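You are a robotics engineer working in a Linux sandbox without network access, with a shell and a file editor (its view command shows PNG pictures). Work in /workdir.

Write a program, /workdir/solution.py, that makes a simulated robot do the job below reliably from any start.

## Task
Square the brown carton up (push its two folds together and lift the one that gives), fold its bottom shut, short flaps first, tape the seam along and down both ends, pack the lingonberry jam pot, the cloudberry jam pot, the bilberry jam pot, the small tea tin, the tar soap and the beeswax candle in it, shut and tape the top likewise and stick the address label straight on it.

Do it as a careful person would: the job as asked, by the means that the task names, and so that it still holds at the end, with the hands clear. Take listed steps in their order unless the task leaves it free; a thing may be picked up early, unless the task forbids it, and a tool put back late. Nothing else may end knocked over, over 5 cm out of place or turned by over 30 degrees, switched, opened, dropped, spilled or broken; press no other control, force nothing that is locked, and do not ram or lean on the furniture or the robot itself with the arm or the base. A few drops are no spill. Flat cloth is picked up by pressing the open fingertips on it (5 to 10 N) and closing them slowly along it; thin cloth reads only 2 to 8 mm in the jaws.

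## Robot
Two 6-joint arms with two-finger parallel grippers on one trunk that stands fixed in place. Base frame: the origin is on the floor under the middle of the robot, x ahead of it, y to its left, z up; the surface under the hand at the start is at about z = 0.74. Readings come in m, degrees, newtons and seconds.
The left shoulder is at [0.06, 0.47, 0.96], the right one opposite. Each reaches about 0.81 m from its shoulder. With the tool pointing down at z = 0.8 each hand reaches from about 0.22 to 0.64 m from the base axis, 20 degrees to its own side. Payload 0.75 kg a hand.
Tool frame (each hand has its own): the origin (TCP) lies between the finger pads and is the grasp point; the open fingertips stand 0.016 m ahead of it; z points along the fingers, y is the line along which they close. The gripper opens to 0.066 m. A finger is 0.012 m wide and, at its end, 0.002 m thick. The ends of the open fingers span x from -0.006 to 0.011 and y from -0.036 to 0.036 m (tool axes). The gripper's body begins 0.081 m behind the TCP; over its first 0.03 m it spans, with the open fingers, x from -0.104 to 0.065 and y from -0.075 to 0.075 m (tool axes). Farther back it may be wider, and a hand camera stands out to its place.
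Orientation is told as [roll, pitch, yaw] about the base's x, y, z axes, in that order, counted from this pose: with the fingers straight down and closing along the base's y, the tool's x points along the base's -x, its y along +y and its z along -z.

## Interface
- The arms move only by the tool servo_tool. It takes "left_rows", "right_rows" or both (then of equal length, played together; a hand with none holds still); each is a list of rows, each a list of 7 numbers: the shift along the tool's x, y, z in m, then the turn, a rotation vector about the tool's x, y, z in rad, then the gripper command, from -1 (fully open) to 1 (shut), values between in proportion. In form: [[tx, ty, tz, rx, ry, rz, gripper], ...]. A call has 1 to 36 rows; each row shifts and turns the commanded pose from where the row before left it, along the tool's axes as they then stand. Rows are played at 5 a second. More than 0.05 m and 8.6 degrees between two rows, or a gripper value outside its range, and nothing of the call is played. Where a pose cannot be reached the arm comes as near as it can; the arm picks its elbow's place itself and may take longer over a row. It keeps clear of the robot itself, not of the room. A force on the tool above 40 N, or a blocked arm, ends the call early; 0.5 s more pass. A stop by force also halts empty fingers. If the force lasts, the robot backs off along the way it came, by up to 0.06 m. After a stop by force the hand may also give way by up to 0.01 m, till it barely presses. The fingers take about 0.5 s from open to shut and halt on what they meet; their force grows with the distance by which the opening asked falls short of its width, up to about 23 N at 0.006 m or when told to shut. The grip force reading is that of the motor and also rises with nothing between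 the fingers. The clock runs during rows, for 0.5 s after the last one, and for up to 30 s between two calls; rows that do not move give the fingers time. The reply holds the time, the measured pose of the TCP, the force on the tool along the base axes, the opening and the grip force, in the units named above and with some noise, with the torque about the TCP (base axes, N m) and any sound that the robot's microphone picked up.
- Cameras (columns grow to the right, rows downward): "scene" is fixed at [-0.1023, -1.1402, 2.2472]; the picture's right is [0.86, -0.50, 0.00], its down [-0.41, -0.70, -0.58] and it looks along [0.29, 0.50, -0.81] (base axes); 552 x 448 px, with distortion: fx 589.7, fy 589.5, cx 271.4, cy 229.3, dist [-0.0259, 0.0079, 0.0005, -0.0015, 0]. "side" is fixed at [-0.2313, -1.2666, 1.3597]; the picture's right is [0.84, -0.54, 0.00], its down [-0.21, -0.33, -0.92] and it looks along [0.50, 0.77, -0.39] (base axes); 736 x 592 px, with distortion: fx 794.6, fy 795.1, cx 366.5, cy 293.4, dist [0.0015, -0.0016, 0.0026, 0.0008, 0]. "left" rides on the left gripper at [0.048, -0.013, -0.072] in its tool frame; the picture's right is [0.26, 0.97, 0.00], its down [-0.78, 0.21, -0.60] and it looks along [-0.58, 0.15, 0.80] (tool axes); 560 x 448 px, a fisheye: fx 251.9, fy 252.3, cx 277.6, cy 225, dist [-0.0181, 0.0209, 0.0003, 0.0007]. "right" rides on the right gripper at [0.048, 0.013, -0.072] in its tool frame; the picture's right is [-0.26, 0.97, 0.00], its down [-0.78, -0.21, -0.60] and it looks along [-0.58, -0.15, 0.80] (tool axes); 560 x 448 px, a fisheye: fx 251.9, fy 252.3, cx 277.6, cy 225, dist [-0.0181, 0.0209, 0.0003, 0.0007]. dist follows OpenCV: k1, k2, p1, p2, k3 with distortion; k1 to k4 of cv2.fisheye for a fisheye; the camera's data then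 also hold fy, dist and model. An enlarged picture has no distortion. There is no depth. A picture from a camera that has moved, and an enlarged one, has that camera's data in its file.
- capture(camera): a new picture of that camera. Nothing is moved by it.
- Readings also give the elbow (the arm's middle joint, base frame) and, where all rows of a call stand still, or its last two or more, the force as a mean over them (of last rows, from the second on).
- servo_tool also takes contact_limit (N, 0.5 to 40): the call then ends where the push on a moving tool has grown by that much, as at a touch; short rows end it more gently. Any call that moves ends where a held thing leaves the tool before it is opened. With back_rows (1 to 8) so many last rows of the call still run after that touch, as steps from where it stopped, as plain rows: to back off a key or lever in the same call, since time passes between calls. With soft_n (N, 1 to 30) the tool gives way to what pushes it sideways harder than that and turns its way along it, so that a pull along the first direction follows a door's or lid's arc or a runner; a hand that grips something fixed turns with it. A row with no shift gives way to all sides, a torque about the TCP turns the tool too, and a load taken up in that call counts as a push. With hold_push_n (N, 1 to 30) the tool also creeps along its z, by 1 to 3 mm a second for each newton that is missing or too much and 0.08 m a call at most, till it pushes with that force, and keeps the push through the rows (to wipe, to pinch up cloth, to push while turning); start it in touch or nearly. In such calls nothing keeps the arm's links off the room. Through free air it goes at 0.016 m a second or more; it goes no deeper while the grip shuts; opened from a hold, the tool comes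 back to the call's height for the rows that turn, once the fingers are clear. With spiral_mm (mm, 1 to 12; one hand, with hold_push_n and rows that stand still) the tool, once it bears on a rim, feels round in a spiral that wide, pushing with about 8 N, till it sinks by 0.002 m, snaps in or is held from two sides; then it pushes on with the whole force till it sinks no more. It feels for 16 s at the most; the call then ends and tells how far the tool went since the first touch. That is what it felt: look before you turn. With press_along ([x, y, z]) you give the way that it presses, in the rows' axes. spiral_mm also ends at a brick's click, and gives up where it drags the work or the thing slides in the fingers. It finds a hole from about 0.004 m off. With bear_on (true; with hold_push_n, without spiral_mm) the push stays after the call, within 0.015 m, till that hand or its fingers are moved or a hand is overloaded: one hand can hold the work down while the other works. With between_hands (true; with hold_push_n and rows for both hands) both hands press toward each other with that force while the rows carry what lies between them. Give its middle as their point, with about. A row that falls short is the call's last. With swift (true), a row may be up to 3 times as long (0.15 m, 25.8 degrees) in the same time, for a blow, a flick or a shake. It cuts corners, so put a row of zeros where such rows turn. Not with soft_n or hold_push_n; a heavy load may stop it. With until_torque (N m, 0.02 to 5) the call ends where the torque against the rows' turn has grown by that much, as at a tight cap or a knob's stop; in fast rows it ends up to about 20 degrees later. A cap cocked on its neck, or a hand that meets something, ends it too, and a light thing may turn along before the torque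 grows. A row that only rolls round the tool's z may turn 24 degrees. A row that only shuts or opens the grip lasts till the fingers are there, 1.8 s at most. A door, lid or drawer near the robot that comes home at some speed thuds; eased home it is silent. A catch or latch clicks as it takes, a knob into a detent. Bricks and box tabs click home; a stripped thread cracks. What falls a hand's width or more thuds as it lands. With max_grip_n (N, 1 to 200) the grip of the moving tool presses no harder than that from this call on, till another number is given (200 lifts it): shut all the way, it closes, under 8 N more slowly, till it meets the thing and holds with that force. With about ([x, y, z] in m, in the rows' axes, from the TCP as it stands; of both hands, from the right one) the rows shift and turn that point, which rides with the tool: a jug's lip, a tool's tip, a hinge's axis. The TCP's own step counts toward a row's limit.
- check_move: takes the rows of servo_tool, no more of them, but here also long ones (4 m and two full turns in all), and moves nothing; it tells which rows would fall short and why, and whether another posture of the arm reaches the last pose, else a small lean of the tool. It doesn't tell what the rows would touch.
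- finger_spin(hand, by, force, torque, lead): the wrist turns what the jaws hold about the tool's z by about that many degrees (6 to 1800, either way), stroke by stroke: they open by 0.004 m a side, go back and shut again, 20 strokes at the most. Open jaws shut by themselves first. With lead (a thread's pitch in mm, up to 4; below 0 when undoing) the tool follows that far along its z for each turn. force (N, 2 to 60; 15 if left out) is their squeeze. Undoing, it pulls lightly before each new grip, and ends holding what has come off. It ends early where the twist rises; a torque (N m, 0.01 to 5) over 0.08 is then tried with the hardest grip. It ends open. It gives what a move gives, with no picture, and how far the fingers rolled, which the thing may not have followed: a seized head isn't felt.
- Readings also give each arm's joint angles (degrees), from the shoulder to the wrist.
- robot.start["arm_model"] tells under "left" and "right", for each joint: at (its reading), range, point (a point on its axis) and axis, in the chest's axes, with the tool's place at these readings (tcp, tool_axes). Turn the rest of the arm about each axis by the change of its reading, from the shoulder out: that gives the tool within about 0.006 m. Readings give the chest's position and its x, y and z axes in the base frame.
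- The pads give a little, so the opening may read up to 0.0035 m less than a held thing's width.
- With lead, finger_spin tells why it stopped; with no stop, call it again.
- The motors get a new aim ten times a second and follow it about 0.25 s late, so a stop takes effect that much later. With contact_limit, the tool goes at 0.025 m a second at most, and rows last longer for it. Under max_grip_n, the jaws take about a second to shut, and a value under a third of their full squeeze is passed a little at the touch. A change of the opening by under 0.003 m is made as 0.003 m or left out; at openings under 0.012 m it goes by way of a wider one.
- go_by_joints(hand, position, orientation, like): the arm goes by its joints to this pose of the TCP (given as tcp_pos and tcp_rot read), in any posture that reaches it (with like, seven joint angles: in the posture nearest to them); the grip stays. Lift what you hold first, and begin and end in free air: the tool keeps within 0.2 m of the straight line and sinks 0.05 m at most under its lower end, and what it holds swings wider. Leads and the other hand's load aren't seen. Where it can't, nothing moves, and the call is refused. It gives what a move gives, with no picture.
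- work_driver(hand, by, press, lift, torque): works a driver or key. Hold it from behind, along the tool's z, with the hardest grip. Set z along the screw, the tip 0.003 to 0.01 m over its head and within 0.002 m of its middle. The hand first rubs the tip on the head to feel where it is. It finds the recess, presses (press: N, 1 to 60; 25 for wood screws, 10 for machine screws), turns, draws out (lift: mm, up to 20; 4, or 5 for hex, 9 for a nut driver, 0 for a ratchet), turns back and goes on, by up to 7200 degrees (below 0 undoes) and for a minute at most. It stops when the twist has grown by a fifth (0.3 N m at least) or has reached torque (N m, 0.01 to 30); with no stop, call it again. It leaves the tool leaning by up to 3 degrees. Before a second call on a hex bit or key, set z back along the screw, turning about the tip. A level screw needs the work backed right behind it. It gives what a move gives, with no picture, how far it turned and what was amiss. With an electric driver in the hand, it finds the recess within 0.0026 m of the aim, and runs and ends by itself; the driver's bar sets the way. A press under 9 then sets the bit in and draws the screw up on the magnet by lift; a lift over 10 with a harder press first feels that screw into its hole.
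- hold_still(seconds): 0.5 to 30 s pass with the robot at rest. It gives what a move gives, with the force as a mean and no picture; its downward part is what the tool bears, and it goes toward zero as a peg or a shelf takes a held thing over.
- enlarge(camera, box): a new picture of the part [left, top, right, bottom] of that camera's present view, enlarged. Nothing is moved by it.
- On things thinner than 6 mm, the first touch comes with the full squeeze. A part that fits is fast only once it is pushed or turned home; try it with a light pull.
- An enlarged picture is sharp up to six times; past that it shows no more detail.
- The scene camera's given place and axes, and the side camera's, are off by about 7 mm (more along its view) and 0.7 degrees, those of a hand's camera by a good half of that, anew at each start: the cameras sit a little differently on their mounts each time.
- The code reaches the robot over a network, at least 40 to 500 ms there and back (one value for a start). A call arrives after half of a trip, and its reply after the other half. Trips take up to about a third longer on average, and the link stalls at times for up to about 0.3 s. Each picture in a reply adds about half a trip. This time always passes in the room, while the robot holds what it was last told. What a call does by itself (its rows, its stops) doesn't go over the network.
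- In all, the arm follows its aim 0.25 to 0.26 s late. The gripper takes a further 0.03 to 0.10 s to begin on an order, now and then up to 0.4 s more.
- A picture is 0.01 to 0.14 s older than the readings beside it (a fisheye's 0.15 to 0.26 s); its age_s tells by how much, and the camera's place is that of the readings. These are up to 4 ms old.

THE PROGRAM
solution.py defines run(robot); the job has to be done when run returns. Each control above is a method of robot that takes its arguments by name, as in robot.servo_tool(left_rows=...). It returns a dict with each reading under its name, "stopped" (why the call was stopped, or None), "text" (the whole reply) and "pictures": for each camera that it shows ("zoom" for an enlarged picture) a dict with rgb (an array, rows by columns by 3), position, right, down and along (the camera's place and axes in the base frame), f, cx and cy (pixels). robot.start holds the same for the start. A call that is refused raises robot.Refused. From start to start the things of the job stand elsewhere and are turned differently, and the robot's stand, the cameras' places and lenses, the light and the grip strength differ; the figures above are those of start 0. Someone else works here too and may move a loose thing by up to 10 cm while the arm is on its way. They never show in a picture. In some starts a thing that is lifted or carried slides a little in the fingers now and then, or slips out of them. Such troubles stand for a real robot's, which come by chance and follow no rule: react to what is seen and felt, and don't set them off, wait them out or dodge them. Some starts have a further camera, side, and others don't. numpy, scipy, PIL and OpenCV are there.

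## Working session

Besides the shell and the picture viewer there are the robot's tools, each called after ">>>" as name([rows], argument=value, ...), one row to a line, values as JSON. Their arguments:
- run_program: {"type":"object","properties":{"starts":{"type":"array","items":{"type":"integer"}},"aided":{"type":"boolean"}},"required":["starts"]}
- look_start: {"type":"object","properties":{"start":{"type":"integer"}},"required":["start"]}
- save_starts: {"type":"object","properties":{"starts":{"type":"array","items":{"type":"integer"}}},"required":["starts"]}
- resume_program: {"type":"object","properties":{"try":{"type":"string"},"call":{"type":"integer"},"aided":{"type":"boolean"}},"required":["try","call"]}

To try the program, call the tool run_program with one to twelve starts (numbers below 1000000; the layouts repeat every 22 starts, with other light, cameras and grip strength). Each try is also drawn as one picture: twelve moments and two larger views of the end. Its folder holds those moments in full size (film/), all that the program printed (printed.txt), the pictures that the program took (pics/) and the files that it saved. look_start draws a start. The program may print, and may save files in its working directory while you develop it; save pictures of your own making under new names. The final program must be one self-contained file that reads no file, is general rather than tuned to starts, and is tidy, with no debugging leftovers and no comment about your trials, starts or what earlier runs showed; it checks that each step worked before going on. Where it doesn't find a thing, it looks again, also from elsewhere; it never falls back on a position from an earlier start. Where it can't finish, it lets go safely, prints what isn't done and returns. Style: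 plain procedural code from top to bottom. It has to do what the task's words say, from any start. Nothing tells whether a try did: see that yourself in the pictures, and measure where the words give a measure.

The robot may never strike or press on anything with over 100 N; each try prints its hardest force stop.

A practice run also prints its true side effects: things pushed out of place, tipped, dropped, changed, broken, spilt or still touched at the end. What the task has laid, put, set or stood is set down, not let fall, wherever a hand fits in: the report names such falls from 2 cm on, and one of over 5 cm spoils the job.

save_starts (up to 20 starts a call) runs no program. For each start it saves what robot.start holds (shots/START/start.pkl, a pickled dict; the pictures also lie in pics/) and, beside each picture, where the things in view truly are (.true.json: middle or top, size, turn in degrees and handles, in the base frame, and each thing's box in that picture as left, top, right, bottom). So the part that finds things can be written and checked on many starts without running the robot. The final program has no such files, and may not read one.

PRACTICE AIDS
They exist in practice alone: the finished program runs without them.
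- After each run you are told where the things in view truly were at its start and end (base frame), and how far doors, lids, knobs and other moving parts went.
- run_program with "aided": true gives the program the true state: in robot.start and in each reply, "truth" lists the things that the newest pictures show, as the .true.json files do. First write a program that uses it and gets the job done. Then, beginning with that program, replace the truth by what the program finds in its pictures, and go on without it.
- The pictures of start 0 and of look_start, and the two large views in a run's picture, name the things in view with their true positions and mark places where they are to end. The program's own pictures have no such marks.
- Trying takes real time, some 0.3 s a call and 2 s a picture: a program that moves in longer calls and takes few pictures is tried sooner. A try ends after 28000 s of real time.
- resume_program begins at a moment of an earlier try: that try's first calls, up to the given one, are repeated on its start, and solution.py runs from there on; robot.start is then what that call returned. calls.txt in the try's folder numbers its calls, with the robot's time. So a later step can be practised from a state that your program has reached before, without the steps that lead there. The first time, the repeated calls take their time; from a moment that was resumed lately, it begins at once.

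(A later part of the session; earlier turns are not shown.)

```bash
cd /workdir; cat src/d_carton.py
```

```text
# ---------------------------------------------------------------- squaring the carton up

LONG, SHORT, FLAP = 0.107, 0.0765, 0.075  # half length, half width, a flap's depth
GYRATION = 0.115  # the flat carton's mean radius, for its friction on the table
HIGH, LOW = 0.172, 0.099  # the upper creases over the table: standing on open flaps, standing on its bottom


def tip_at(point, R, grip=OPEN):
    return point - 0.016 * R[:, 2], R, grip


def tip(hand):
    p, R = tool(hand)
    return p + 0.016 * R[:, 2]


def lift_off(hand, by=0.1):
    shift(hand, by * Z)


def feel(hand, pose, direction, first, last):
    """Step from a pose along a direction till the hand lags. Tells how far to aim for a bare touch."""
    lags = []
    for distance in np.arange(first, last, 0.004):
        if not go(hand, (pose[0] + distance * direction, *pose[1:]), speed=0.05):
            return (tool(hand)[0] - pose[0]) @ direction
        lags.append((S['aim'][hand][0] - tool(hand)[0]) @ direction)
        if lags[-1] > lags[0] + 0.004:
            break
    return distance - lags[-1] + lags[0]


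def touch_down(hand, pose):
    """Lower the fingertips till something stops them. Tells how far above the pose that is."""
    go(hand, raised(pose, 0.027))
    trim(hand)
    return -feel(hand, pose, -Z, -0.012, 0.017)


def edge_pushes():
    """Straight pushes with both open fingertips on an edge of the flat carton: their start, way and end, and the
    shift and turn that they give it, all in the carton's own axes."""
    for side, (depth, half) in zip((0, 90, 180, 270), 2 * [(0.187, 0.123), (0.128, 0.182)]):
        for offset in np.linspace(0.06 - half, half - 0.06, 5):
            for skew in (-20, -10, 0, 10, 20):
                way, across = axes_of(side + 180 + skew)
                start = depth * heading(side) + offset * heading(side + 90) - (0.016 + 0.0007 * abs(skew)) * way
                middle, az = 0 * Z, 0.0
                for length in np.arange(0.02, 0.29, 0.005):
                    for point in (start + length * way + 0.036 * s * across for s in (-1, 1)):
                        out, along = axes_of(side + az)
                        into, arm = max(0, depth - (point - middle) @ out), (point - middle) @ along
                        middle = middle - out * into * GYRATION ** 2 / (GYRATION ** 2 + arm ** 2)
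                        az += math.degrees(into * arm / (GYRATION ** 2 + arm ** 2))
                    if abs((start + length * way - middle) @ along) > half - 0.04:
                        break
                    yield start, side + 180 + skew, start + length * way, middle, az


def flat_outline(middle, az):
    ring = [(s, t) for s in np.linspace(-1, 1, 13) for t in np.linspace(-1, 1, 9) if max(abs(s), abs(t)) == 1]
    return middle + np.array(ring) * (0.182, 0.123) @ np.array(axes_of(az))


def misplacement(middle, az):
    P, pop_az = S['pop place']
    d = middle - 0.075 * heading(az) - P
    return math.sqrt(2.5 * d[0] ** 2 + d[1] ** 2 + (0.0035 * wrap(az - pop_az)) ** 2)


def best_push():
    """The hand's path for the push that brings the flat carton nearest to where it is popped open."""
    O, az = S['carton']
    middle, T, blocks = O + 0.075 * heading(az), turn(Z, az), obstacles()[:-1]
    least = min(0.012, clearance(flat_outline(middle, az), blocks).min() - 0.002)
    rated = [(misplacement(middle + T @ by, az + swing) + 0.05 * np.linalg.norm(end - start), start, way, end, by, swing)
             for start, way, end, by, swing in edge_pushes()]
    for cost, start, way, end, by, swing in sorted(rated, key=lambda push: push[0]):
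        if cost > misplacement(middle, az):
            return None
        if min(clearance(flat_outline(middle + s * T @ by, az + s * swing), blocks).min() for s in (0.5, 1)) < least:
            continue
        for pitch, flip in ((90, 0), (90, 180), (75, 0), (75, 180), (62, 0), (62, 180)):
            R = pointing(az + way + flip, pitch)
            path = [tip_at(middle + T @ point, R) for point in (start + 0.1 * Z, start, end)]
            swept = path + between(path[1], path[2], 6)
            if min(room_for(pose, blocks) for pose in swept) > 0.012 and best_posture('right', path)[0] > 1:
                return path, (middle + T @ by - 0.075 * heading(az + swing), az + swing)
    return None


def place_carton():
    """Push the flat carton to where both hands reach its folds."""
    for _ in range(10):
        find_carton()
        O, az = S['carton']
        miss = misplacement(O + 0.075 * heading(az), az)
        push = best_push() if miss > 0.024 else None
        if push is None:
            break
        (above, first, last), S['carton'] = push
        travel('right', above, first, last)
        level = touch_down('right', first) + 0.004
        level = level if level > -0.007 else 0.005  # beyond the table's edge there is nothing to feel
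        go('right', raised(first, level + 0.015), raised(first, level), speed=0.08)
        for _ in range(2):
            if go('right', raised(last, level), speed=0.07):
                trim('right')
        go('right', (last[0] + 0.015 * unit(first[0] - last[0]) + 0.02 * Z, last[1]), raised(last, 0.12))
    if miss > 0.05:
        raise GiveUp('the carton could not be brought within reach')


def pop_open(height):
    """Push the two folds together and lift the right one till the carton gives. Tells whether it did.

    It gives only where the fingertips' corners meet the folds near their creases."""
    O, az = S['carton']
    ex, R = heading(az), pointing(az + 180, 77)
    stop, start = tip_at(O - 0.122 * ex, pointing(az, 55, 90), SHUT), tip_at(O + 0.277 * ex, R, 0.5)
    travel('left', raised(stop, 0.1), stop, tip_at(O - 0.13 * ex, pointing(az, 44)))
    go('left', raised(stop, touch_down('left', stop) - 0.007))
    travel('right', raised(start, 0.1), start, *[fold_pose(O, az, angle, 0) for angle in (20, 90, 135)])
    level = touch_down('right', start) + height
    go('right', raised(start, level + 0.02), raised(start, level), speed=0.05)

    def toward(length, rise):
        foot = O + ((tip('left') - O) @ ex) * ex + ((tip('left') - O) @ heading(az + 90) * 0.5) * heading(az + 90)
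        return tip_at(foot + level * Z + length * sloping(ex, rise), R, 0.5)

    def span():
        return np.linalg.norm(tip('right') - tip('left'))

    go('right', toward(0.337, 0), speed=0.05)
    flat, gave = span(), False
    for length, rise in ((0.337, 11), (0.327, 12), (0.318, 12), (0.31, 12)) if flat > 0.352 else ():
        if not go('right', toward(length, rise), speed=0.05, rest=3):
            break
        gave = span() < flat - 0.004
        if gave:
            go('right', toward(0.312, 17), speed=0.04, rest=8)
            break
    S['carton'], S['wall angle'] = (O + ((tip('left') - O) @ ex + 0.108) * ex, az), 11
    go('right', toward(0.35, 9), toward(0.39, 6), speed=0.05)
    shift('left', 0.03 * Z - 0.02 * ex)
    return gave


def fold_pose(O, az, angle, squeeze):
    """The right fingers' sides on the free fold, with the side walls at an angle to the table."""
    ex = heading(az)
    R = pointing(az + 180, 90 + np.interp(angle, [12, 50, 70, 90, 125, 150], [-13, 4, 15, 38, 38, 25]))
    touch = vec(-0.009, 0, 0) - np.interp(angle, [55, 85], [0.02, 0]) * vec(0.32, 0, 1)
    return O + 0.106 * ex + 0.005 * Z + (0.15 - squeeze) * sloping(ex, angle) - R @ touch, R, OPEN


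def fold_over():
    """Fold the walls well past square, so that they spring back to it."""
    O, az = S['carton']
    ex = heading(az)
    stop = tip_at(O - 0.116 * ex, pointing(az, 44))
    go('left', raised(stop, 0.03))
    go('left', raised(stop, touch_down('left', stop) - 0.006))
    first = max(17, S['wall angle'] + 3)
    start = fold_pose(O, az, first, 0)
    go('right', (start[0] + 0.03 * ex + 0.01 * Z, *start[1:]))
    trim('right')
    feel('right', start, -ex, -0.012, 0.04)
    O = O + ((tool('right')[0] - start[0]) @ ex - 0.002) * ex
    stop = tip('left')
    for angle in [a for a in (24, 32, 42, 52, 62, 72, 82) if a > first + 3]:
        trim('right', gain=0.7)
        O, stop = O + ((tip('left') - stop) @ ex) * ex, tip('left')
        go('right', fold_pose(O, az, angle - 4, 0), fold_pose(O, az, angle, 0), speed=0.06)
        peek_carton()
    S['carton'], S['wall angle'], S['bias']['right'] = (O, az), 90, S['bias']['right'] * 0.3
    go('right', fold_pose(O, az, 90, 0.01), fold_pose(O, az, 94, 0.016), speed=0.06)
    shift('left', 0.05 * Z - 0.03 * ex, 0.13 * Z - 0.09 * ex, 0.18 * Z - 0.16 * ex)
    S['bias']['right'] = np.zeros(6)
    go('right', *[fold_pose(O, az, a, 0.014) for a in range(95, 121, 5)],
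       *[fold_pose(O, az, a, 0.01) for a in (125, 130, 135, 138)], speed=0.06, rest=25)
    peek_carton()
    go('right', *[fold_pose(O, az, a, 0.002) for a in range(135, 80, -10)], speed=0.07, rest=0)
    shift('right', 0.02 * (Z + ex), 0.08 * (Z + ex))


def stand_up(c, box_az):
    """Pinch the upper wall of the lying tube through its bottom end and stand the tube bottom up."""
    O, az = S['carton']
    ex, ey = axes_of(az)
    pinch = (O + 0.153 * sloping(ex, S['wall angle']) + 0.007 * Z - 0.052 * ey, pointing(az + 90, 13, 90))
    before = (pinch[0] - 0.105 * ey + 0.006 * Z, pointing(az + 90, 15, 90), OPEN)
    put = (c - SHORT * heading(box_az + 90) + (HIGH + 0.003) * Z, pointing(box_az))
    carry = [raised(pinch, 0.11), (put[0] + vec(0.05, -0.05, 0.1), pointing(az + 90, 90, 90)), raised(put, 0.04)]
    travel('right', raised(before, 0.08), before, pinch, *carry, put)
    go('right', before)
    trim('right')
    go('right', pinch, speed=0.08)
    go('right', (*raised(pinch, 0.012), SHUT), speed=0.02, rest=3)
    held = go('right', *carry, speed=0.1, rate=30)
    if held:
        trim('right', free=Z)
        go('right', raised(put, -0.004), speed=0.04)
    set_grip('right', -0.2)
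    lift_off('right', 0.14)
    S['box'], S['crease'] = (c, box_az), HIGH


# ---------------------------------------------------------------- shutting the flaps

LOWER_TIP, UPPER_TIP, UNDER_TIP = vec(0.002, 0.036, 0.016), vec(0.002, -0.035, 0.016), vec(-0.004, 0, 0.016)


def on_flap(crease, inward, angle, r):
    """The point r from the crease on the outside of a flap that is folded in by angle."""
    return crease + r * sloping(inward, 90 - angle) + 0.002 * np.sin(np.radians(angle)) * sloping(inward, 180 - angle)


def far_flap_pose(crease, inward, angle, lift):
    """The lower finger draws the far short flap toward the robot."""
    R = pointing(azimuth(-inward), np.interp(angle, [60, 105], [36, 64]), 90)
    point = on_flap(crease, inward, angle, np.interp(angle, [25, 55], [FLAP, 0.058]))
    return point - np.interp(angle, [15, 50], [0.018, 0]) * sloping(inward, 13) + lift * Z - R @ LOWER_TIP, R, OPEN


def near_flap_pose(crease, inward, angle, lift):
    """The lower finger's back lies on the near short flap's edge."""
    pitch = np.interp(angle, [45, 75, 100], [13, 30, 42])
    R = turn(inward, np.interp(angle, [30, 70], [0, 16])) @ pointing(azimuth(inward), pitch, 90)
    over = 0.032 * sloping(inward, 22 - pitch)
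    return on_flap(crease, inward, angle, FLAP) + over + lift * Z - R @ LOWER_TIP, R, OPEN


def short_flaps_pose(height, along, up, pitch):
    """The lower finger's back keeps the near short flap down while the upper fingertip presses the far one."""
    c, az = S['box']
    e, f = axes_of(az)
    R = turn(e, 16) @ pointing(az, pitch, 90)
    return c + along * e + 0.005 * f + (height - 0.004 + up) * Z - R @ UPPER_TIP, R, OPEN


def long_flap_pose(crease, inward, angle, lift, over, yaw=0):
    """The shut fingers lie on a long flap's edge and reach over it."""
    d, pitch = turn(Z, yaw) @ inward, np.interp(angle, [55, 90], [5, 26])
    R = pointing(azimuth(d), pitch, 180)
    over = over / (d @ inward) * sloping(d, 18 - pitch)
    return on_flap(crease, inward, angle, FLAP) + over + lift * Z - R @ UNDER_TIP, R, SHUT


def lid_pose(height, along, over, lift):
    """The left fingertips press the shut flaps, over beyond the seam."""
    c, az = S['box']
    R = pointing(az - 80, np.interp(lift, [0, 0.04], [25, 21]), 180)
    return c + along * heading(az) + over * heading(az - 80) + (height + lift) * Z - R @ UNDER_TIP, R, SHUT


def hold_lid(height, along, over):
    go('left', lid_pose(height, along, over, -0.008), speed=0.05, rest=0)
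    press_down('left', 16, 0 * Z, rest=7, bear_on=True)


def move_hold(height, along, over):
    let_up('left')
    go('left', lid_pose(height, along, over, 0.04), lid_pose(height, along, over, 0.012))
    hold_lid(height, along, over)


def splay_long_flaps(height):
    """Bend the long flaps a little outward, so that the short ones pass between them."""
    c, az = S['box']
    R = pointing(az + 90)
    for side in (1, -1):
        out = side * heading(az + 90)
        path = [tip_at(c + across * out + (height + up) * Z, R, SHUT) for across, up in (
            (0.03, 0.14), (0.03, 0.055), (SHORT + 0.012, 0.055), (0.03, 0.055), (0.03, 0.14))]
        if side > 0:
            travel('right', *path)
        go('right', path[1])
        trim('right')
        go('right', path[2], speed=0.05, rest=5)
        go('right', path[3], rest=0)
    go('right', path[4])


def short_crease(height, end):
    c, az = S['box']
    e, f = axes_of(az)
    return c + end * LONG * e + 0.012 * f + (height - 0.004) * Z, -end * e


def crease_short_flap(height, end):
    """Fold a short flap right in, so that it springs back only half way."""
    steps = [(0, 0.06), (0, 0.015)] + [(a, np.interp(a, [30, 60], [-0.013, -0.007])) for a in range(0, 101, 10)]
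    steps += [(80, 0.005), (60, 0.02), (55, 0.12)]
    path = [(far_flap_pose if end > 0 else near_flap_pose)(*short_crease(height, end), *step) for step in steps]
    travel('right', *path)
    go('right', path[1])
    go('right', *path[2:-3], speed=0.04)
    go('right', *path[-3:], speed=0.08)


def left_flap_path(height):
    """The left fingers fold their long flap by its edge and let it spring back."""
    c, az = S['box']
    e, f = axes_of(az)
    steps = [(0, 0.06), (0, 0.02)] + [(a, -0.009) for a in (2, 12, 22, 33, 45, 55, 65, 75, 83)] + [(72, 0.02), (58, 0.04), (45, 0.055)]
    return [long_flap_pose(c + SHORT * f + 0.078 * e + height * Z, -f, a, lift, np.interp(a, [2, 22, 33], [0.02, 0.027, 0.025]),
                           np.interp(a, [45, 90], [4, 10])) for a, lift in steps]


def press_left_flap(height):
    """The left fingertips press their flap flat, short of the seam."""
    c, az = S['box']
    e, f = axes_of(az)
    crease, R = c + SHORT * f + 0.072 * e + height * Z, pointing(az - 80, 32, 180)
    path = [(on_flap(crease, -f, a, 0.045) + lift * Z - R @ UNDER_TIP, R, SHUT)
            for a, lift in ((44, 0.07), (44, 0.022), (44, 0), (52, -0.003), (61, -0.005), (70, -0.007), (80, -0.009), (90, -0.012))]
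    go('left', *path[:2], speed=0.1)
    trim('left')
    go('left', *path[2:], speed=0.05)


def begin_left_flap(height):
    """The right hand holds both short flaps down till the left long flap leans over them.

    The left fingers press on that flap's edge all the while, which also keeps the box from sliding."""
    f, long_path = heading(S['box'][1] + 90), left_flap_path(height)
    travel('left', (long_path[0][0] + 0.08 * f, *long_path[0][1:]), *long_path)
    path = [short_flaps_pose(height, *step) for step in (
        (0.036, 0.17, 30), (0.036, 0.12, 30), (0.052, 0.078, 32), (0.062, 0.05, 35), (0.064, 0.03, 42),
        (0.065, 0.012, 50), (0.062, -0.004, 56), (0.058, -0.016, 58))]
    away = [(path[-1][0] + up * Z - aside * f, *path[-1][1:]) for up, aside in ((0.07, 0.008), (0.15, 0.03), (0.22, 0.15))]
    travel('right', *path, *away)
    move(left=long_path[:2], right=path[1:2], speed=0.1)
    trim('left')
    trim('right')
    go('left', long_path[2], speed=0.04)
    go('right', *path[2:], speed=0.04)
    peek(height)
    go('left', *long_path[3:6], speed=0.03, rest=3)
    peek(height)
    go('right', away[0], speed=0.06, rest=0)
    go('right', *away[1:], rest=0)


def fold_long_flaps(height):
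    """Fold the left flap the rest of the way, then the right one, and hand both over to the left fingertips."""
    path = left_flap_path(height)
    go('left', *path[6:11], speed=0.05, rest=3)
    go('left', *path[11:], speed=0.08)
    find_box(height, 'left')
    press_left_flap(height)
    peek(height)
    c, az = S['box']
    e, f = axes_of(az)
    steps = [(0, 0.06), (0, 0.015)] + [(a, -0.007) for a in range(0, 81, 10)] + [(88, -0.002)]
    path = [long_flap_pose(c - SHORT * f + 0.012 * e + height * Z, f, a, lift, 0.025) for a, lift in steps]
    travel('right', (path[0][0] - 0.04 * f, *path[0][1:]), *path)
    go('right', *path[:2])
    trim('right')
    go('right', *path[2:], speed=0.04)
    press_down('right', 7, 0 * Z, rest=6)
    peek(height)
    go('left', *[lid_pose(height, *step) for step in ((0.072, -0.035, 0.045), (-0.065, -0.04, 0.045), (-0.065, 0.02, 0.035), (-0.065, 0.02, 0.015))])
    hold_lid(height, -0.065, 0.02)
    let_up('right')
    shift('right', 0.06 * Z - 0.1 * f)


def shut_flaps(height):
    for _ in range(4):
        flaps = S['flaps']
        if min(flaps['far'], flaps['near']) < 42:
            crease_short_flap(height, 1 if flaps['far'] < 42 else -1)
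            find_box(height, 'far')
            continue
        begin_left_flap(height)
        find_box(height, 'left')
        if S['flaps']['left'] > 21:
            fold_long_flaps(height)
            find_box(height, 'held')
            if min(S['flaps'].values()) > 78:
                return
        let_up('left', 0.1)
        shift('left', 0.04 * Z + 0.08 * heading(S['box'][1] + 90))
        find_box(height, 'open')
    raise GiveUp('the flaps could not be shut')
```

```bash
cd /workdir; cat src/e_tape.py src/f_flip.py src/g_label.py
```

```text
# ---------------------------------------------------------------- taping

GUN_GRIP, GUN_ROLLER = vec(-0.054, -0.0175, -0.008), vec(0.1485, -0.0505, 0.006)  # in the gun's axes, from its middle
GUN_HEIGHT = 0.029
GUN_IN_HAND = pointing(0, 49, 180)  # the gun swivels in the fingers till its handle rests on the gripper


def gun_grasp(pitch, twist=0):
    middle, az = S['gun']
    return middle + GUN_HEIGHT * Z + turn(Z, az) @ GUN_GRIP, pointing(az + twist, pitch, 180)


def easiest_gun_path(pitch, extra=()):
    """The way down to the gun's handle, turned as little as the wrist allows."""
    paths = [[raised(gun_grasp(pitch, t), h) for h in (0.16, 0.08, 0)] for t in (0, -2, 2, -4, 4, -6, 6, -8, 8)]
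    return max(paths, key=lambda path: min(best_posture('right', path)[0], 1))


def take_gun():
    path = easiest_gun_path(85)
    travel('right', (*path[0], OPEN), *path[1:])
    find_gun()
    path = easiest_gun_path(85)
    go('right', raised(path[2], 0.05))
    trim('right')
    go('right', path[2], speed=0.08)
    set_grip('right', SHUT, rest=5)
    go('right', raised(path[2], 0.1), speed=0.05, rest=0)
    go('right', raised(path[2], 0.24), speed=0.1)


def swing_gun(pose):
    """Carry the gun to a pose by turning the wrist's joints evenly, which keeps the gun hanging."""
    start, q0 = S['aim']['right'], joints('right')
    q1 = min(postures('right', *pose[:2])[1], key=lambda q: abs(q[4] - q0[4]))
    w0, w1 = (p - WRIST_TO_TCP * R[:, 2] for p, R, *_ in (start, pose))
    ways = []
    for s in np.linspace(0.1, 1, 10):
        w, q = w0 + s * (w1 - w0), q0 + s * (q1 - q0)
        R = pose_of('right', np.r_[postures('right', w - WRIST_TO_TCP * Z, STRAIGHT_DOWN)[1][0][:3], q[3:]])[1]
        ways.append((w + WRIST_TO_TCP * R[:, 2], R))
    return go('right', *ways[:-1], pose, speed=0.15, rate=32)


def put_gun_back():
    path = easiest_gun_path(75)
    swing_gun(raised(path[2], 0.22))
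    go('right', path[1], speed=0.08)
    trim('right', free=Z)
    go('right', raised(path[2], 0.01), speed=0.05)
    set_grip('right', OPEN)
    lift_off('right', 0.15)


def roller_pose(along, across, up, lean):
    """The hand's pose that has the roller's middle at a place over the seam, with the gun leaning back by lean."""
    c, az = S['box']
    e, f = axes_of(az)
    x, y = sloping(e, lean - 90), sloping(e, lean)
    G = np.c_[x, y, np.cross(x, y)]
    roller = c + along * e + across * f + (S['crease'] + 0.002 + up) * Z
    return roller + G @ (GUN_GRIP - GUN_ROLLER), G @ GUN_IN_HAND


def roller_place():
    """Where the readings put the roller: along the seam, left of it and over the lid."""
    (p, R), (c, az) = tool('right'), S['box']
    return (p + R @ GUN_IN_HAND.T @ (GUN_ROLLER - GUN_GRIP) - c - (S['crease'] + 0.002) * Z) @ turn(Z, az)


def settle_gun(pose, times=2, speed=0.05):
    for _ in range(times):
        if go('right', pose, speed=speed, rate=20):
            trim('right')


def ripped():
    """How often tape was heard to come off the roll since the last asking."""
    count, S['heard'] = S['heard'].count('rip'), ''
    return count


def press_on_wall(side, left, up, lean, steps):
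    """Push the roller against an end wall, left of the seam, and draw it to the right till the tape takes.

    The gun gives in the fingers, so the push goes on for some steps after the hand has begun to lag."""
    e, lags, touched = heading(S['box'][1]), [], 0
    settle_gun(roller_pose(side * (LONG + 0.036), left, up, lean))
    peek_roller()
    ripped()
    for along in side * np.arange(LONG + 0.024, LONG - 0.05, -0.005):
        stopped = not go('right', roller_pose(along, left, up, lean), speed=0.03)
        if ripped():
            return True
        lags.append(side * (tool('right')[0] - S['aim']['right'][0]) @ e)
        touched += bool(touched or lags[-1] > min(lags) + 0.0035)
        if stopped or touched > steps or (not touched and side * along < LONG - 0.022):
            break
        trim('right', free=e, gain=0.6)
    peek_roller()
    for across in np.arange(left - 0.007, left - 0.07, -0.007) if touched and not stopped else ():
        stopped = not go('right', roller_pose(along, across, up, lean), speed=0.03)
        if ripped():
            return True
        if stopped:
            break
    peek_roller()
    go('right', roller_pose(side * (LONG + 0.036), roller_place()[1], up, lean), speed=0.05)
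    return False


def tape_wall(side, left, up, lean):
    for farther, higher, steps in ((0, 0, 3), (0.016, 0.007, 5), (0.016, -0.007, 5), (0.03, 0, 7)):
        taken = press_on_wall(side, left + farther, up + higher * (1 if side > 0 else -1.8), lean, steps)
        peek_roller()
        log('wall', side, taken, lean, farther)
        if taken:
            return True
    return False


def find_seam(push):
    """Press the roller on the lid, left of the seam, and draw it to the right till the tape takes; then centre it."""
    f = heading(S['box'][1] + 90)
    press_down('right', push, 0 * Z, rest=10)
    peek_roller()
    for step in range(9):
        if ripped():
            log('   top found', step, (roller_place() * 1000).round())
            press_down('right', push, -(0.009 if step else 0.005) * f)
            return True
        press_down('right', push, -0.005 * f)
    return False


def roll_along(to, push):
    """Roll over the lid with a steady push. Where the tape does not take, go back and try a little aside."""
    e, f = axes_of(S['box'][1])
    press_down('right', push, 0 * Z, rest=6)
    (taken, _, level), asides = roller_place(), [-0.011, 0.022, -0.032, 0.042, -0.021]
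    while roller_place()[0] > to and roller_place()[2] > level - 0.009:
        press_down('right', push, -0.012 * e, speed=0.04)
        trim('right', free=e, gain=0.4)
        along, count = roller_place()[0], ripped()
        log('   top at', (roller_place() * 1000).round(), count)
        if count:
            taken = along
        elif along < taken - 0.03 and taken > -0.07:
            peek_roller()
            if not asides:
                return False
            press_down('right', push, (taken - along + 0.005) * e + asides.pop(0) * f, speed=0.04)
    return True


def cut_tape():
    """Tip the gun forward on the near wall till its blade cuts."""
    wall, across, up = roller_place()
    for lean, off in ((45, 0.007), (32, 0.007), (24, 0.009), (16, 0.008)):
        go('right', roller_pose(wall - off, across, up - 0.012, lean), speed=0.04, rate=20)
        if 'snap' in S['heard']:
            break
    log('cut', lean, 'snap' in S['heard'])
    go('right', roller_pose(wall - 0.04, across, -0.03, 25), roller_pose(wall - 0.04, across, 0.07, 15), speed=0.06, rate=20)


def tape_seam():
    take_gun()
    swing_gun(roller_pose(0.06, -0.2, 0.08, 10))
    lean = next(a for a in range(8, 60) if postures('right', *roller_pose(LONG + 0.02, 0, -0.02, a))[0] < 0.563)
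    go('right', roller_pose(LONG + 0.02, -0.04, 0.07, lean + 8))
    settle_gun(roller_pose(LONG + 0.036, 0.004, 0.04, lean + 6), times=1, speed=0.1)
    tape_wall(1, 0.004, -0.019, lean)
    wall, across, _ = roller_place()
    log('wall at', wall - LONG, across)
    go('right', roller_pose(wall + 0.012, across, 0, 15), roller_pose(wall + 0.006, across, 0.034, 12), speed=0.04, rate=15)
    settle_gun(roller_pose(wall - 0.017, across + 0.004, 0.03, 10), times=1)
    find_seam(4)
    peek_roller()
    roll_along(0.02, 4)
    peek_roller()
    move_hold(S['crease'], -0.04, -0.052)
    roll_along(-LONG - 0.025, 3)
    peek_roller()
    along, across, _ = roller_place()
    let_up('right', 0.045)
    move_hold(S['crease'], -0.015, 0.005)
    go('right', roller_pose(along - 0.01, across, 0.04, 10), speed=0.05)
    settle_gun(roller_pose(-LONG - 0.036, across + 0.022, 0.03, 61), times=1)
    tape_wall(-1, across + 0.022, -0.016, 61)
    cut_tape()
    let_up('left', 0.08)
    shift('left', 0.05 * Z + 0.1 * heading(S['box'][1] + 90))
    go('right', roller_pose(-0.05, -0.2, 0.07, 10))
    put_gun_back()
    peek(S['crease'])
# ---------------------------------------------------------------- turning the box over

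def turn_over(aside):
    """Squeeze the long walls between the fingertips of both hands and roll them by half a turn."""
    c, az = S['box']
    az = np.clip(az, -8, 6)
    f = heading(az + 90)

    def pose(hand, out, shifted, angle):
        side = 1 if hand == 'left' else -1
        R = turn(f, angle) @ pointing(az - 90 * side, 6 * np.cos(np.radians(angle)), 180)
        point = c + 0.117 * Z + shifted + side * (SHORT + 0.002 + out) * f
        return point - R @ vec(0.002, 0, 0.016), R, SHUT if hand == 'left' else OPEN

    def both(steps, trimmed=True, **options):
        done = move(*[[pose(h, outs[i], *rest) for outs, *rest in steps] for i, h in enumerate(HANDS)], **options)
        for hand in HANDS if done and trimmed else ():
            trim(hand, free=f if min(steps[-1][0]) < 0 else None, gain=0.8)
        return done

    squeeze, level, up = (-0.002, -0.022), 0 * Z, 0.1 * Z - aside * f
    down = up - 0.147 * Z
    for hand in HANDS:
        travel(hand, pose(hand, 0.05, 0.1 * Z, 0), pose(hand, 0, level, 0), *[pose(hand, 0, up, a) for a in (0, 90, 180, 205)])
    both([((0.02, 0.03), 0.03 * Z, 0), ((0.015, 0.02), level, 0)])
    both([((0.015, -0.008), level, 0)], trimmed=False, speed=0.03)
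    both([(squeeze, level, 0)], speed=0.03)
    done = both([(squeeze, 0.1 * Z, 0)], speed=0.06) and both([(squeeze, up, 0)], speed=0.06)
    for angles in ((15, 30, 45), (60, 75, 90), (105, 120, 135), (150, 165, 180), (195, 205, 190, 180)):
        done = done and both([(squeeze, up, a) for a in angles], rate=30)
        peek(0.15)
    done = done and both([(squeeze, down + 0.03 * Z, 180)], speed=0.06)
    done = done and both([(squeeze, down, 180)], trimmed=False, speed=0.04)
    for hand in HANDS:
        S['bias'][hand] = S['bias'][hand] * 0.5
    for out in (0.025 * f, 0.035 * f + 0.03 * Z, 0.02 * f + 0.14 * Z):
        move(*[[(S['aim'][h][0] + side * (out @ f) * f + out[2] * Z, S['aim'][h][1])] for h, side in zip(HANDS, (1, -1))],
             speed=0.08, rest=0)
    S['box'], S['crease'] = (c - aside * f, az), LOW


def slide_box(c, az):
    """Pinch the open box's right wall from above and slide the box to a place."""
    def pinch(centre, box_az):
        return centre - SHORT * heading(box_az + 90) + (S['crease'] + 0.003) * Z, pointing(box_az - S['hand yaw']), OPEN

    first, last = pinch(*S['box']), pinch(c, az)
    travel('right', raised(first, 0.13), first, last)
    go('right', raised(first, 0.1))
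    trim('right')
    go('right', first, speed=0.08)
    set_grip('right', SHUT)
    go('right', last[:2], speed=0.06, rate=20)
    trim('right', free=Z, gain=0.6)
    go('right', last[:2])
    set_grip('right', -0.2)
    lift_off('right', 0.13)
    S['box'] = (c, az)


def bring_box(c, az):
    """Slide the open box till it is seen at a place. What it ends turned by tells how askew the right hand truly is."""
    for _ in range(3):
        if np.linalg.norm(S['box'][0] - c) < 0.016 and abs(S['box'][1] - az) < 3.5:
            return
        park('left')
        slide_box(c, az)
        find_box(S['crease'], 'open')
        S['hand yaw'] += 0.8 * (S['box'][1] - az)
# ---------------------------------------------------------------- labelling

LABEL_END, LABEL_HEIGHT, LABEL_HOLD = 0.057, 0.075, 0.016  # half its length, its height on the feeder, how deep it is pinched


def label_pose(point, az, hold, opening):
    """The fingertips at a point, one above the other, for a label that runs toward az."""
    pitch, swivel, roll = hold
    R = pointing(az, pitch, roll) @ turn(Y, swivel)
    return point - R @ vec(0.002, 0, 0.016), R, grip_for(opening)


def peeling_path(hold):
    middle, az = S['label']
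    steps = ((-0.04, 0.1, 0.04), (-0.02, 0.0, 0.04), (LABEL_HOLD, 0.0, 0.04), (-0.005, 0.025, 0), (-0.04, 0.07, 0), (-0.06, 0.15, 0))
    return [label_pose(middle + (along - LABEL_END) * heading(az) + (LABEL_HEIGHT + up) * Z, az, hold, opening) for along, up, opening in steps]


def laying_path(hold, askew=0):
    """The label's free end touches the lid first; the fingers then come down on an arc about it."""
    c, az = S['box'][0], S['box'][1] - askew
    steps = ((-0.02, 0.13), (-0.02, 0.075), (-0.028, 0.048), (-0.036, 0.028), (LABEL_HOLD - LABEL_END, 0.012))
    return [label_pose(c + along * heading(az) + (LOW + up) * Z, az, hold, 0) for along, up in steps]


def plan_label():
    """The hand and its hold that can both peel the label off its feeder and lay it on the box."""
    blocks, rated = obstacles(), []
    for hand in HANDS:
        for hold in ((pitch, swivel, roll) for pitch in (30, 38) for swivel in (0, 20, -20, 35, -35) for roll in (90, -90)):
            peel, lay = peeling_path(hold), laying_path(hold)
            room = min([room_for(pose, blocks[4:]) for pose in peel] + [room_for(pose, blocks[:-1]) for pose in lay])
            easy = best_posture(hand, peel + lay)[0] if room > 0.012 else 0
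            if easy > 2:
                rated.append((min(room, 0.025) + 0.001 * min(easy, 12) - 0.0002 * (hold[0] + abs(hold[1])), hand, hold))
    return max(rated)[1:] if rated else None


def push_box_aside():
    """Push the shut box to the right, away from the label's feeder."""
    c, az = S['box']
    R = pointing(-90, 35)
    first, last = c + (SHORT + 0.03) * Y + 0.06 * Z, vec(c[0], -0.27 + SHORT, TABLE + 0.06)
    path = [tip_at(point, R) for point in (first + 0.11 * Z, first, last, last + 0.03 * Y, last + 0.05 * Y + 0.13 * Z)]
    park('right')
    travel('left', *path)
    go('left', path[1])
    trim('left')
    go('left', path[2], speed=0.06)
    go('left', *path[3:])
    S['box'] = (vec(c[0], -0.27, TABLE), 0.0)


def press_label():
    """Dab the label down with both fingertips, from end to end."""
    c, az = S['box']
    plans = [(hand, [tip_at(c + along * heading(az) + (LOW + 0.02) * Z, pointing(az + way, pitch), grip_for(0.04))
                     for along in (0.042, 0.014, -0.014, -0.042)])
             for hand in HANDS for way, pitch in ((0, 90), (180, 90), (0, 75))]
    hand, dabs = max(plans, key=lambda plan: min(best_posture(*plan)[0], 15))
    park('left' if hand == 'right' else 'right')
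    travel(hand, raised(dabs[0], 0.08), *dabs)
    for dab in dabs:
        go(hand, dab, speed=0.1)
        trim(hand)
        go(hand, raised(dab, -0.02 - 0.008), speed=0.04, rest=3)
        go(hand, raised(dab, 0.015), speed=0.1, rest=0)
    peek_label()
    lift_off(hand)


def stick_label():
    if plan_label() is None:
        push_box_aside()
        find_box(LOW, 'taped')
    plan = plan_label()
    if plan is None:
        raise GiveUp('the label is out of reach')
    hand, hold = plan
    log('label plan', plan)
    park('left' if hand == 'right' else 'right')
    peel, lay = peeling_path(hold), laying_path(hold)
    travel(hand, *peel, *lay)
    go(hand, peel[1])
    trim(hand)
    find_label(hand)
    peel = peeling_path(hold)
    go(hand, peel[1], peel[2], speed=0.04)
    set_grip(hand, SHUT, rest=5)
    go(hand, *peel[3:], speed=0.05)
    go(hand, *lay[:2], speed=0.1)
    trim(hand)
    askew = 0
    for _ in range(3):
        more = label_askew(hand)
        if abs(more) < 1:
            break
        askew += more
        lay = laying_path(hold, askew)
        go(hand, lay[1], speed=0.05)
        trim(hand)
    go(hand, *lay[2:], speed=0.03)
    press_down(hand, 3, 0 * Z, rest=7)
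    peek_label()
    p, R = S['aim'][hand]
    e = heading(S['box'][1])
    go(hand, (p + 0.006 * Z, R, grip_for(0.012)), rest=4)
    shift(hand, 0.004 * Z - 0.045 * e, speed=0.03)
    peek_label()
    lift_off(hand)
    press_label()
```

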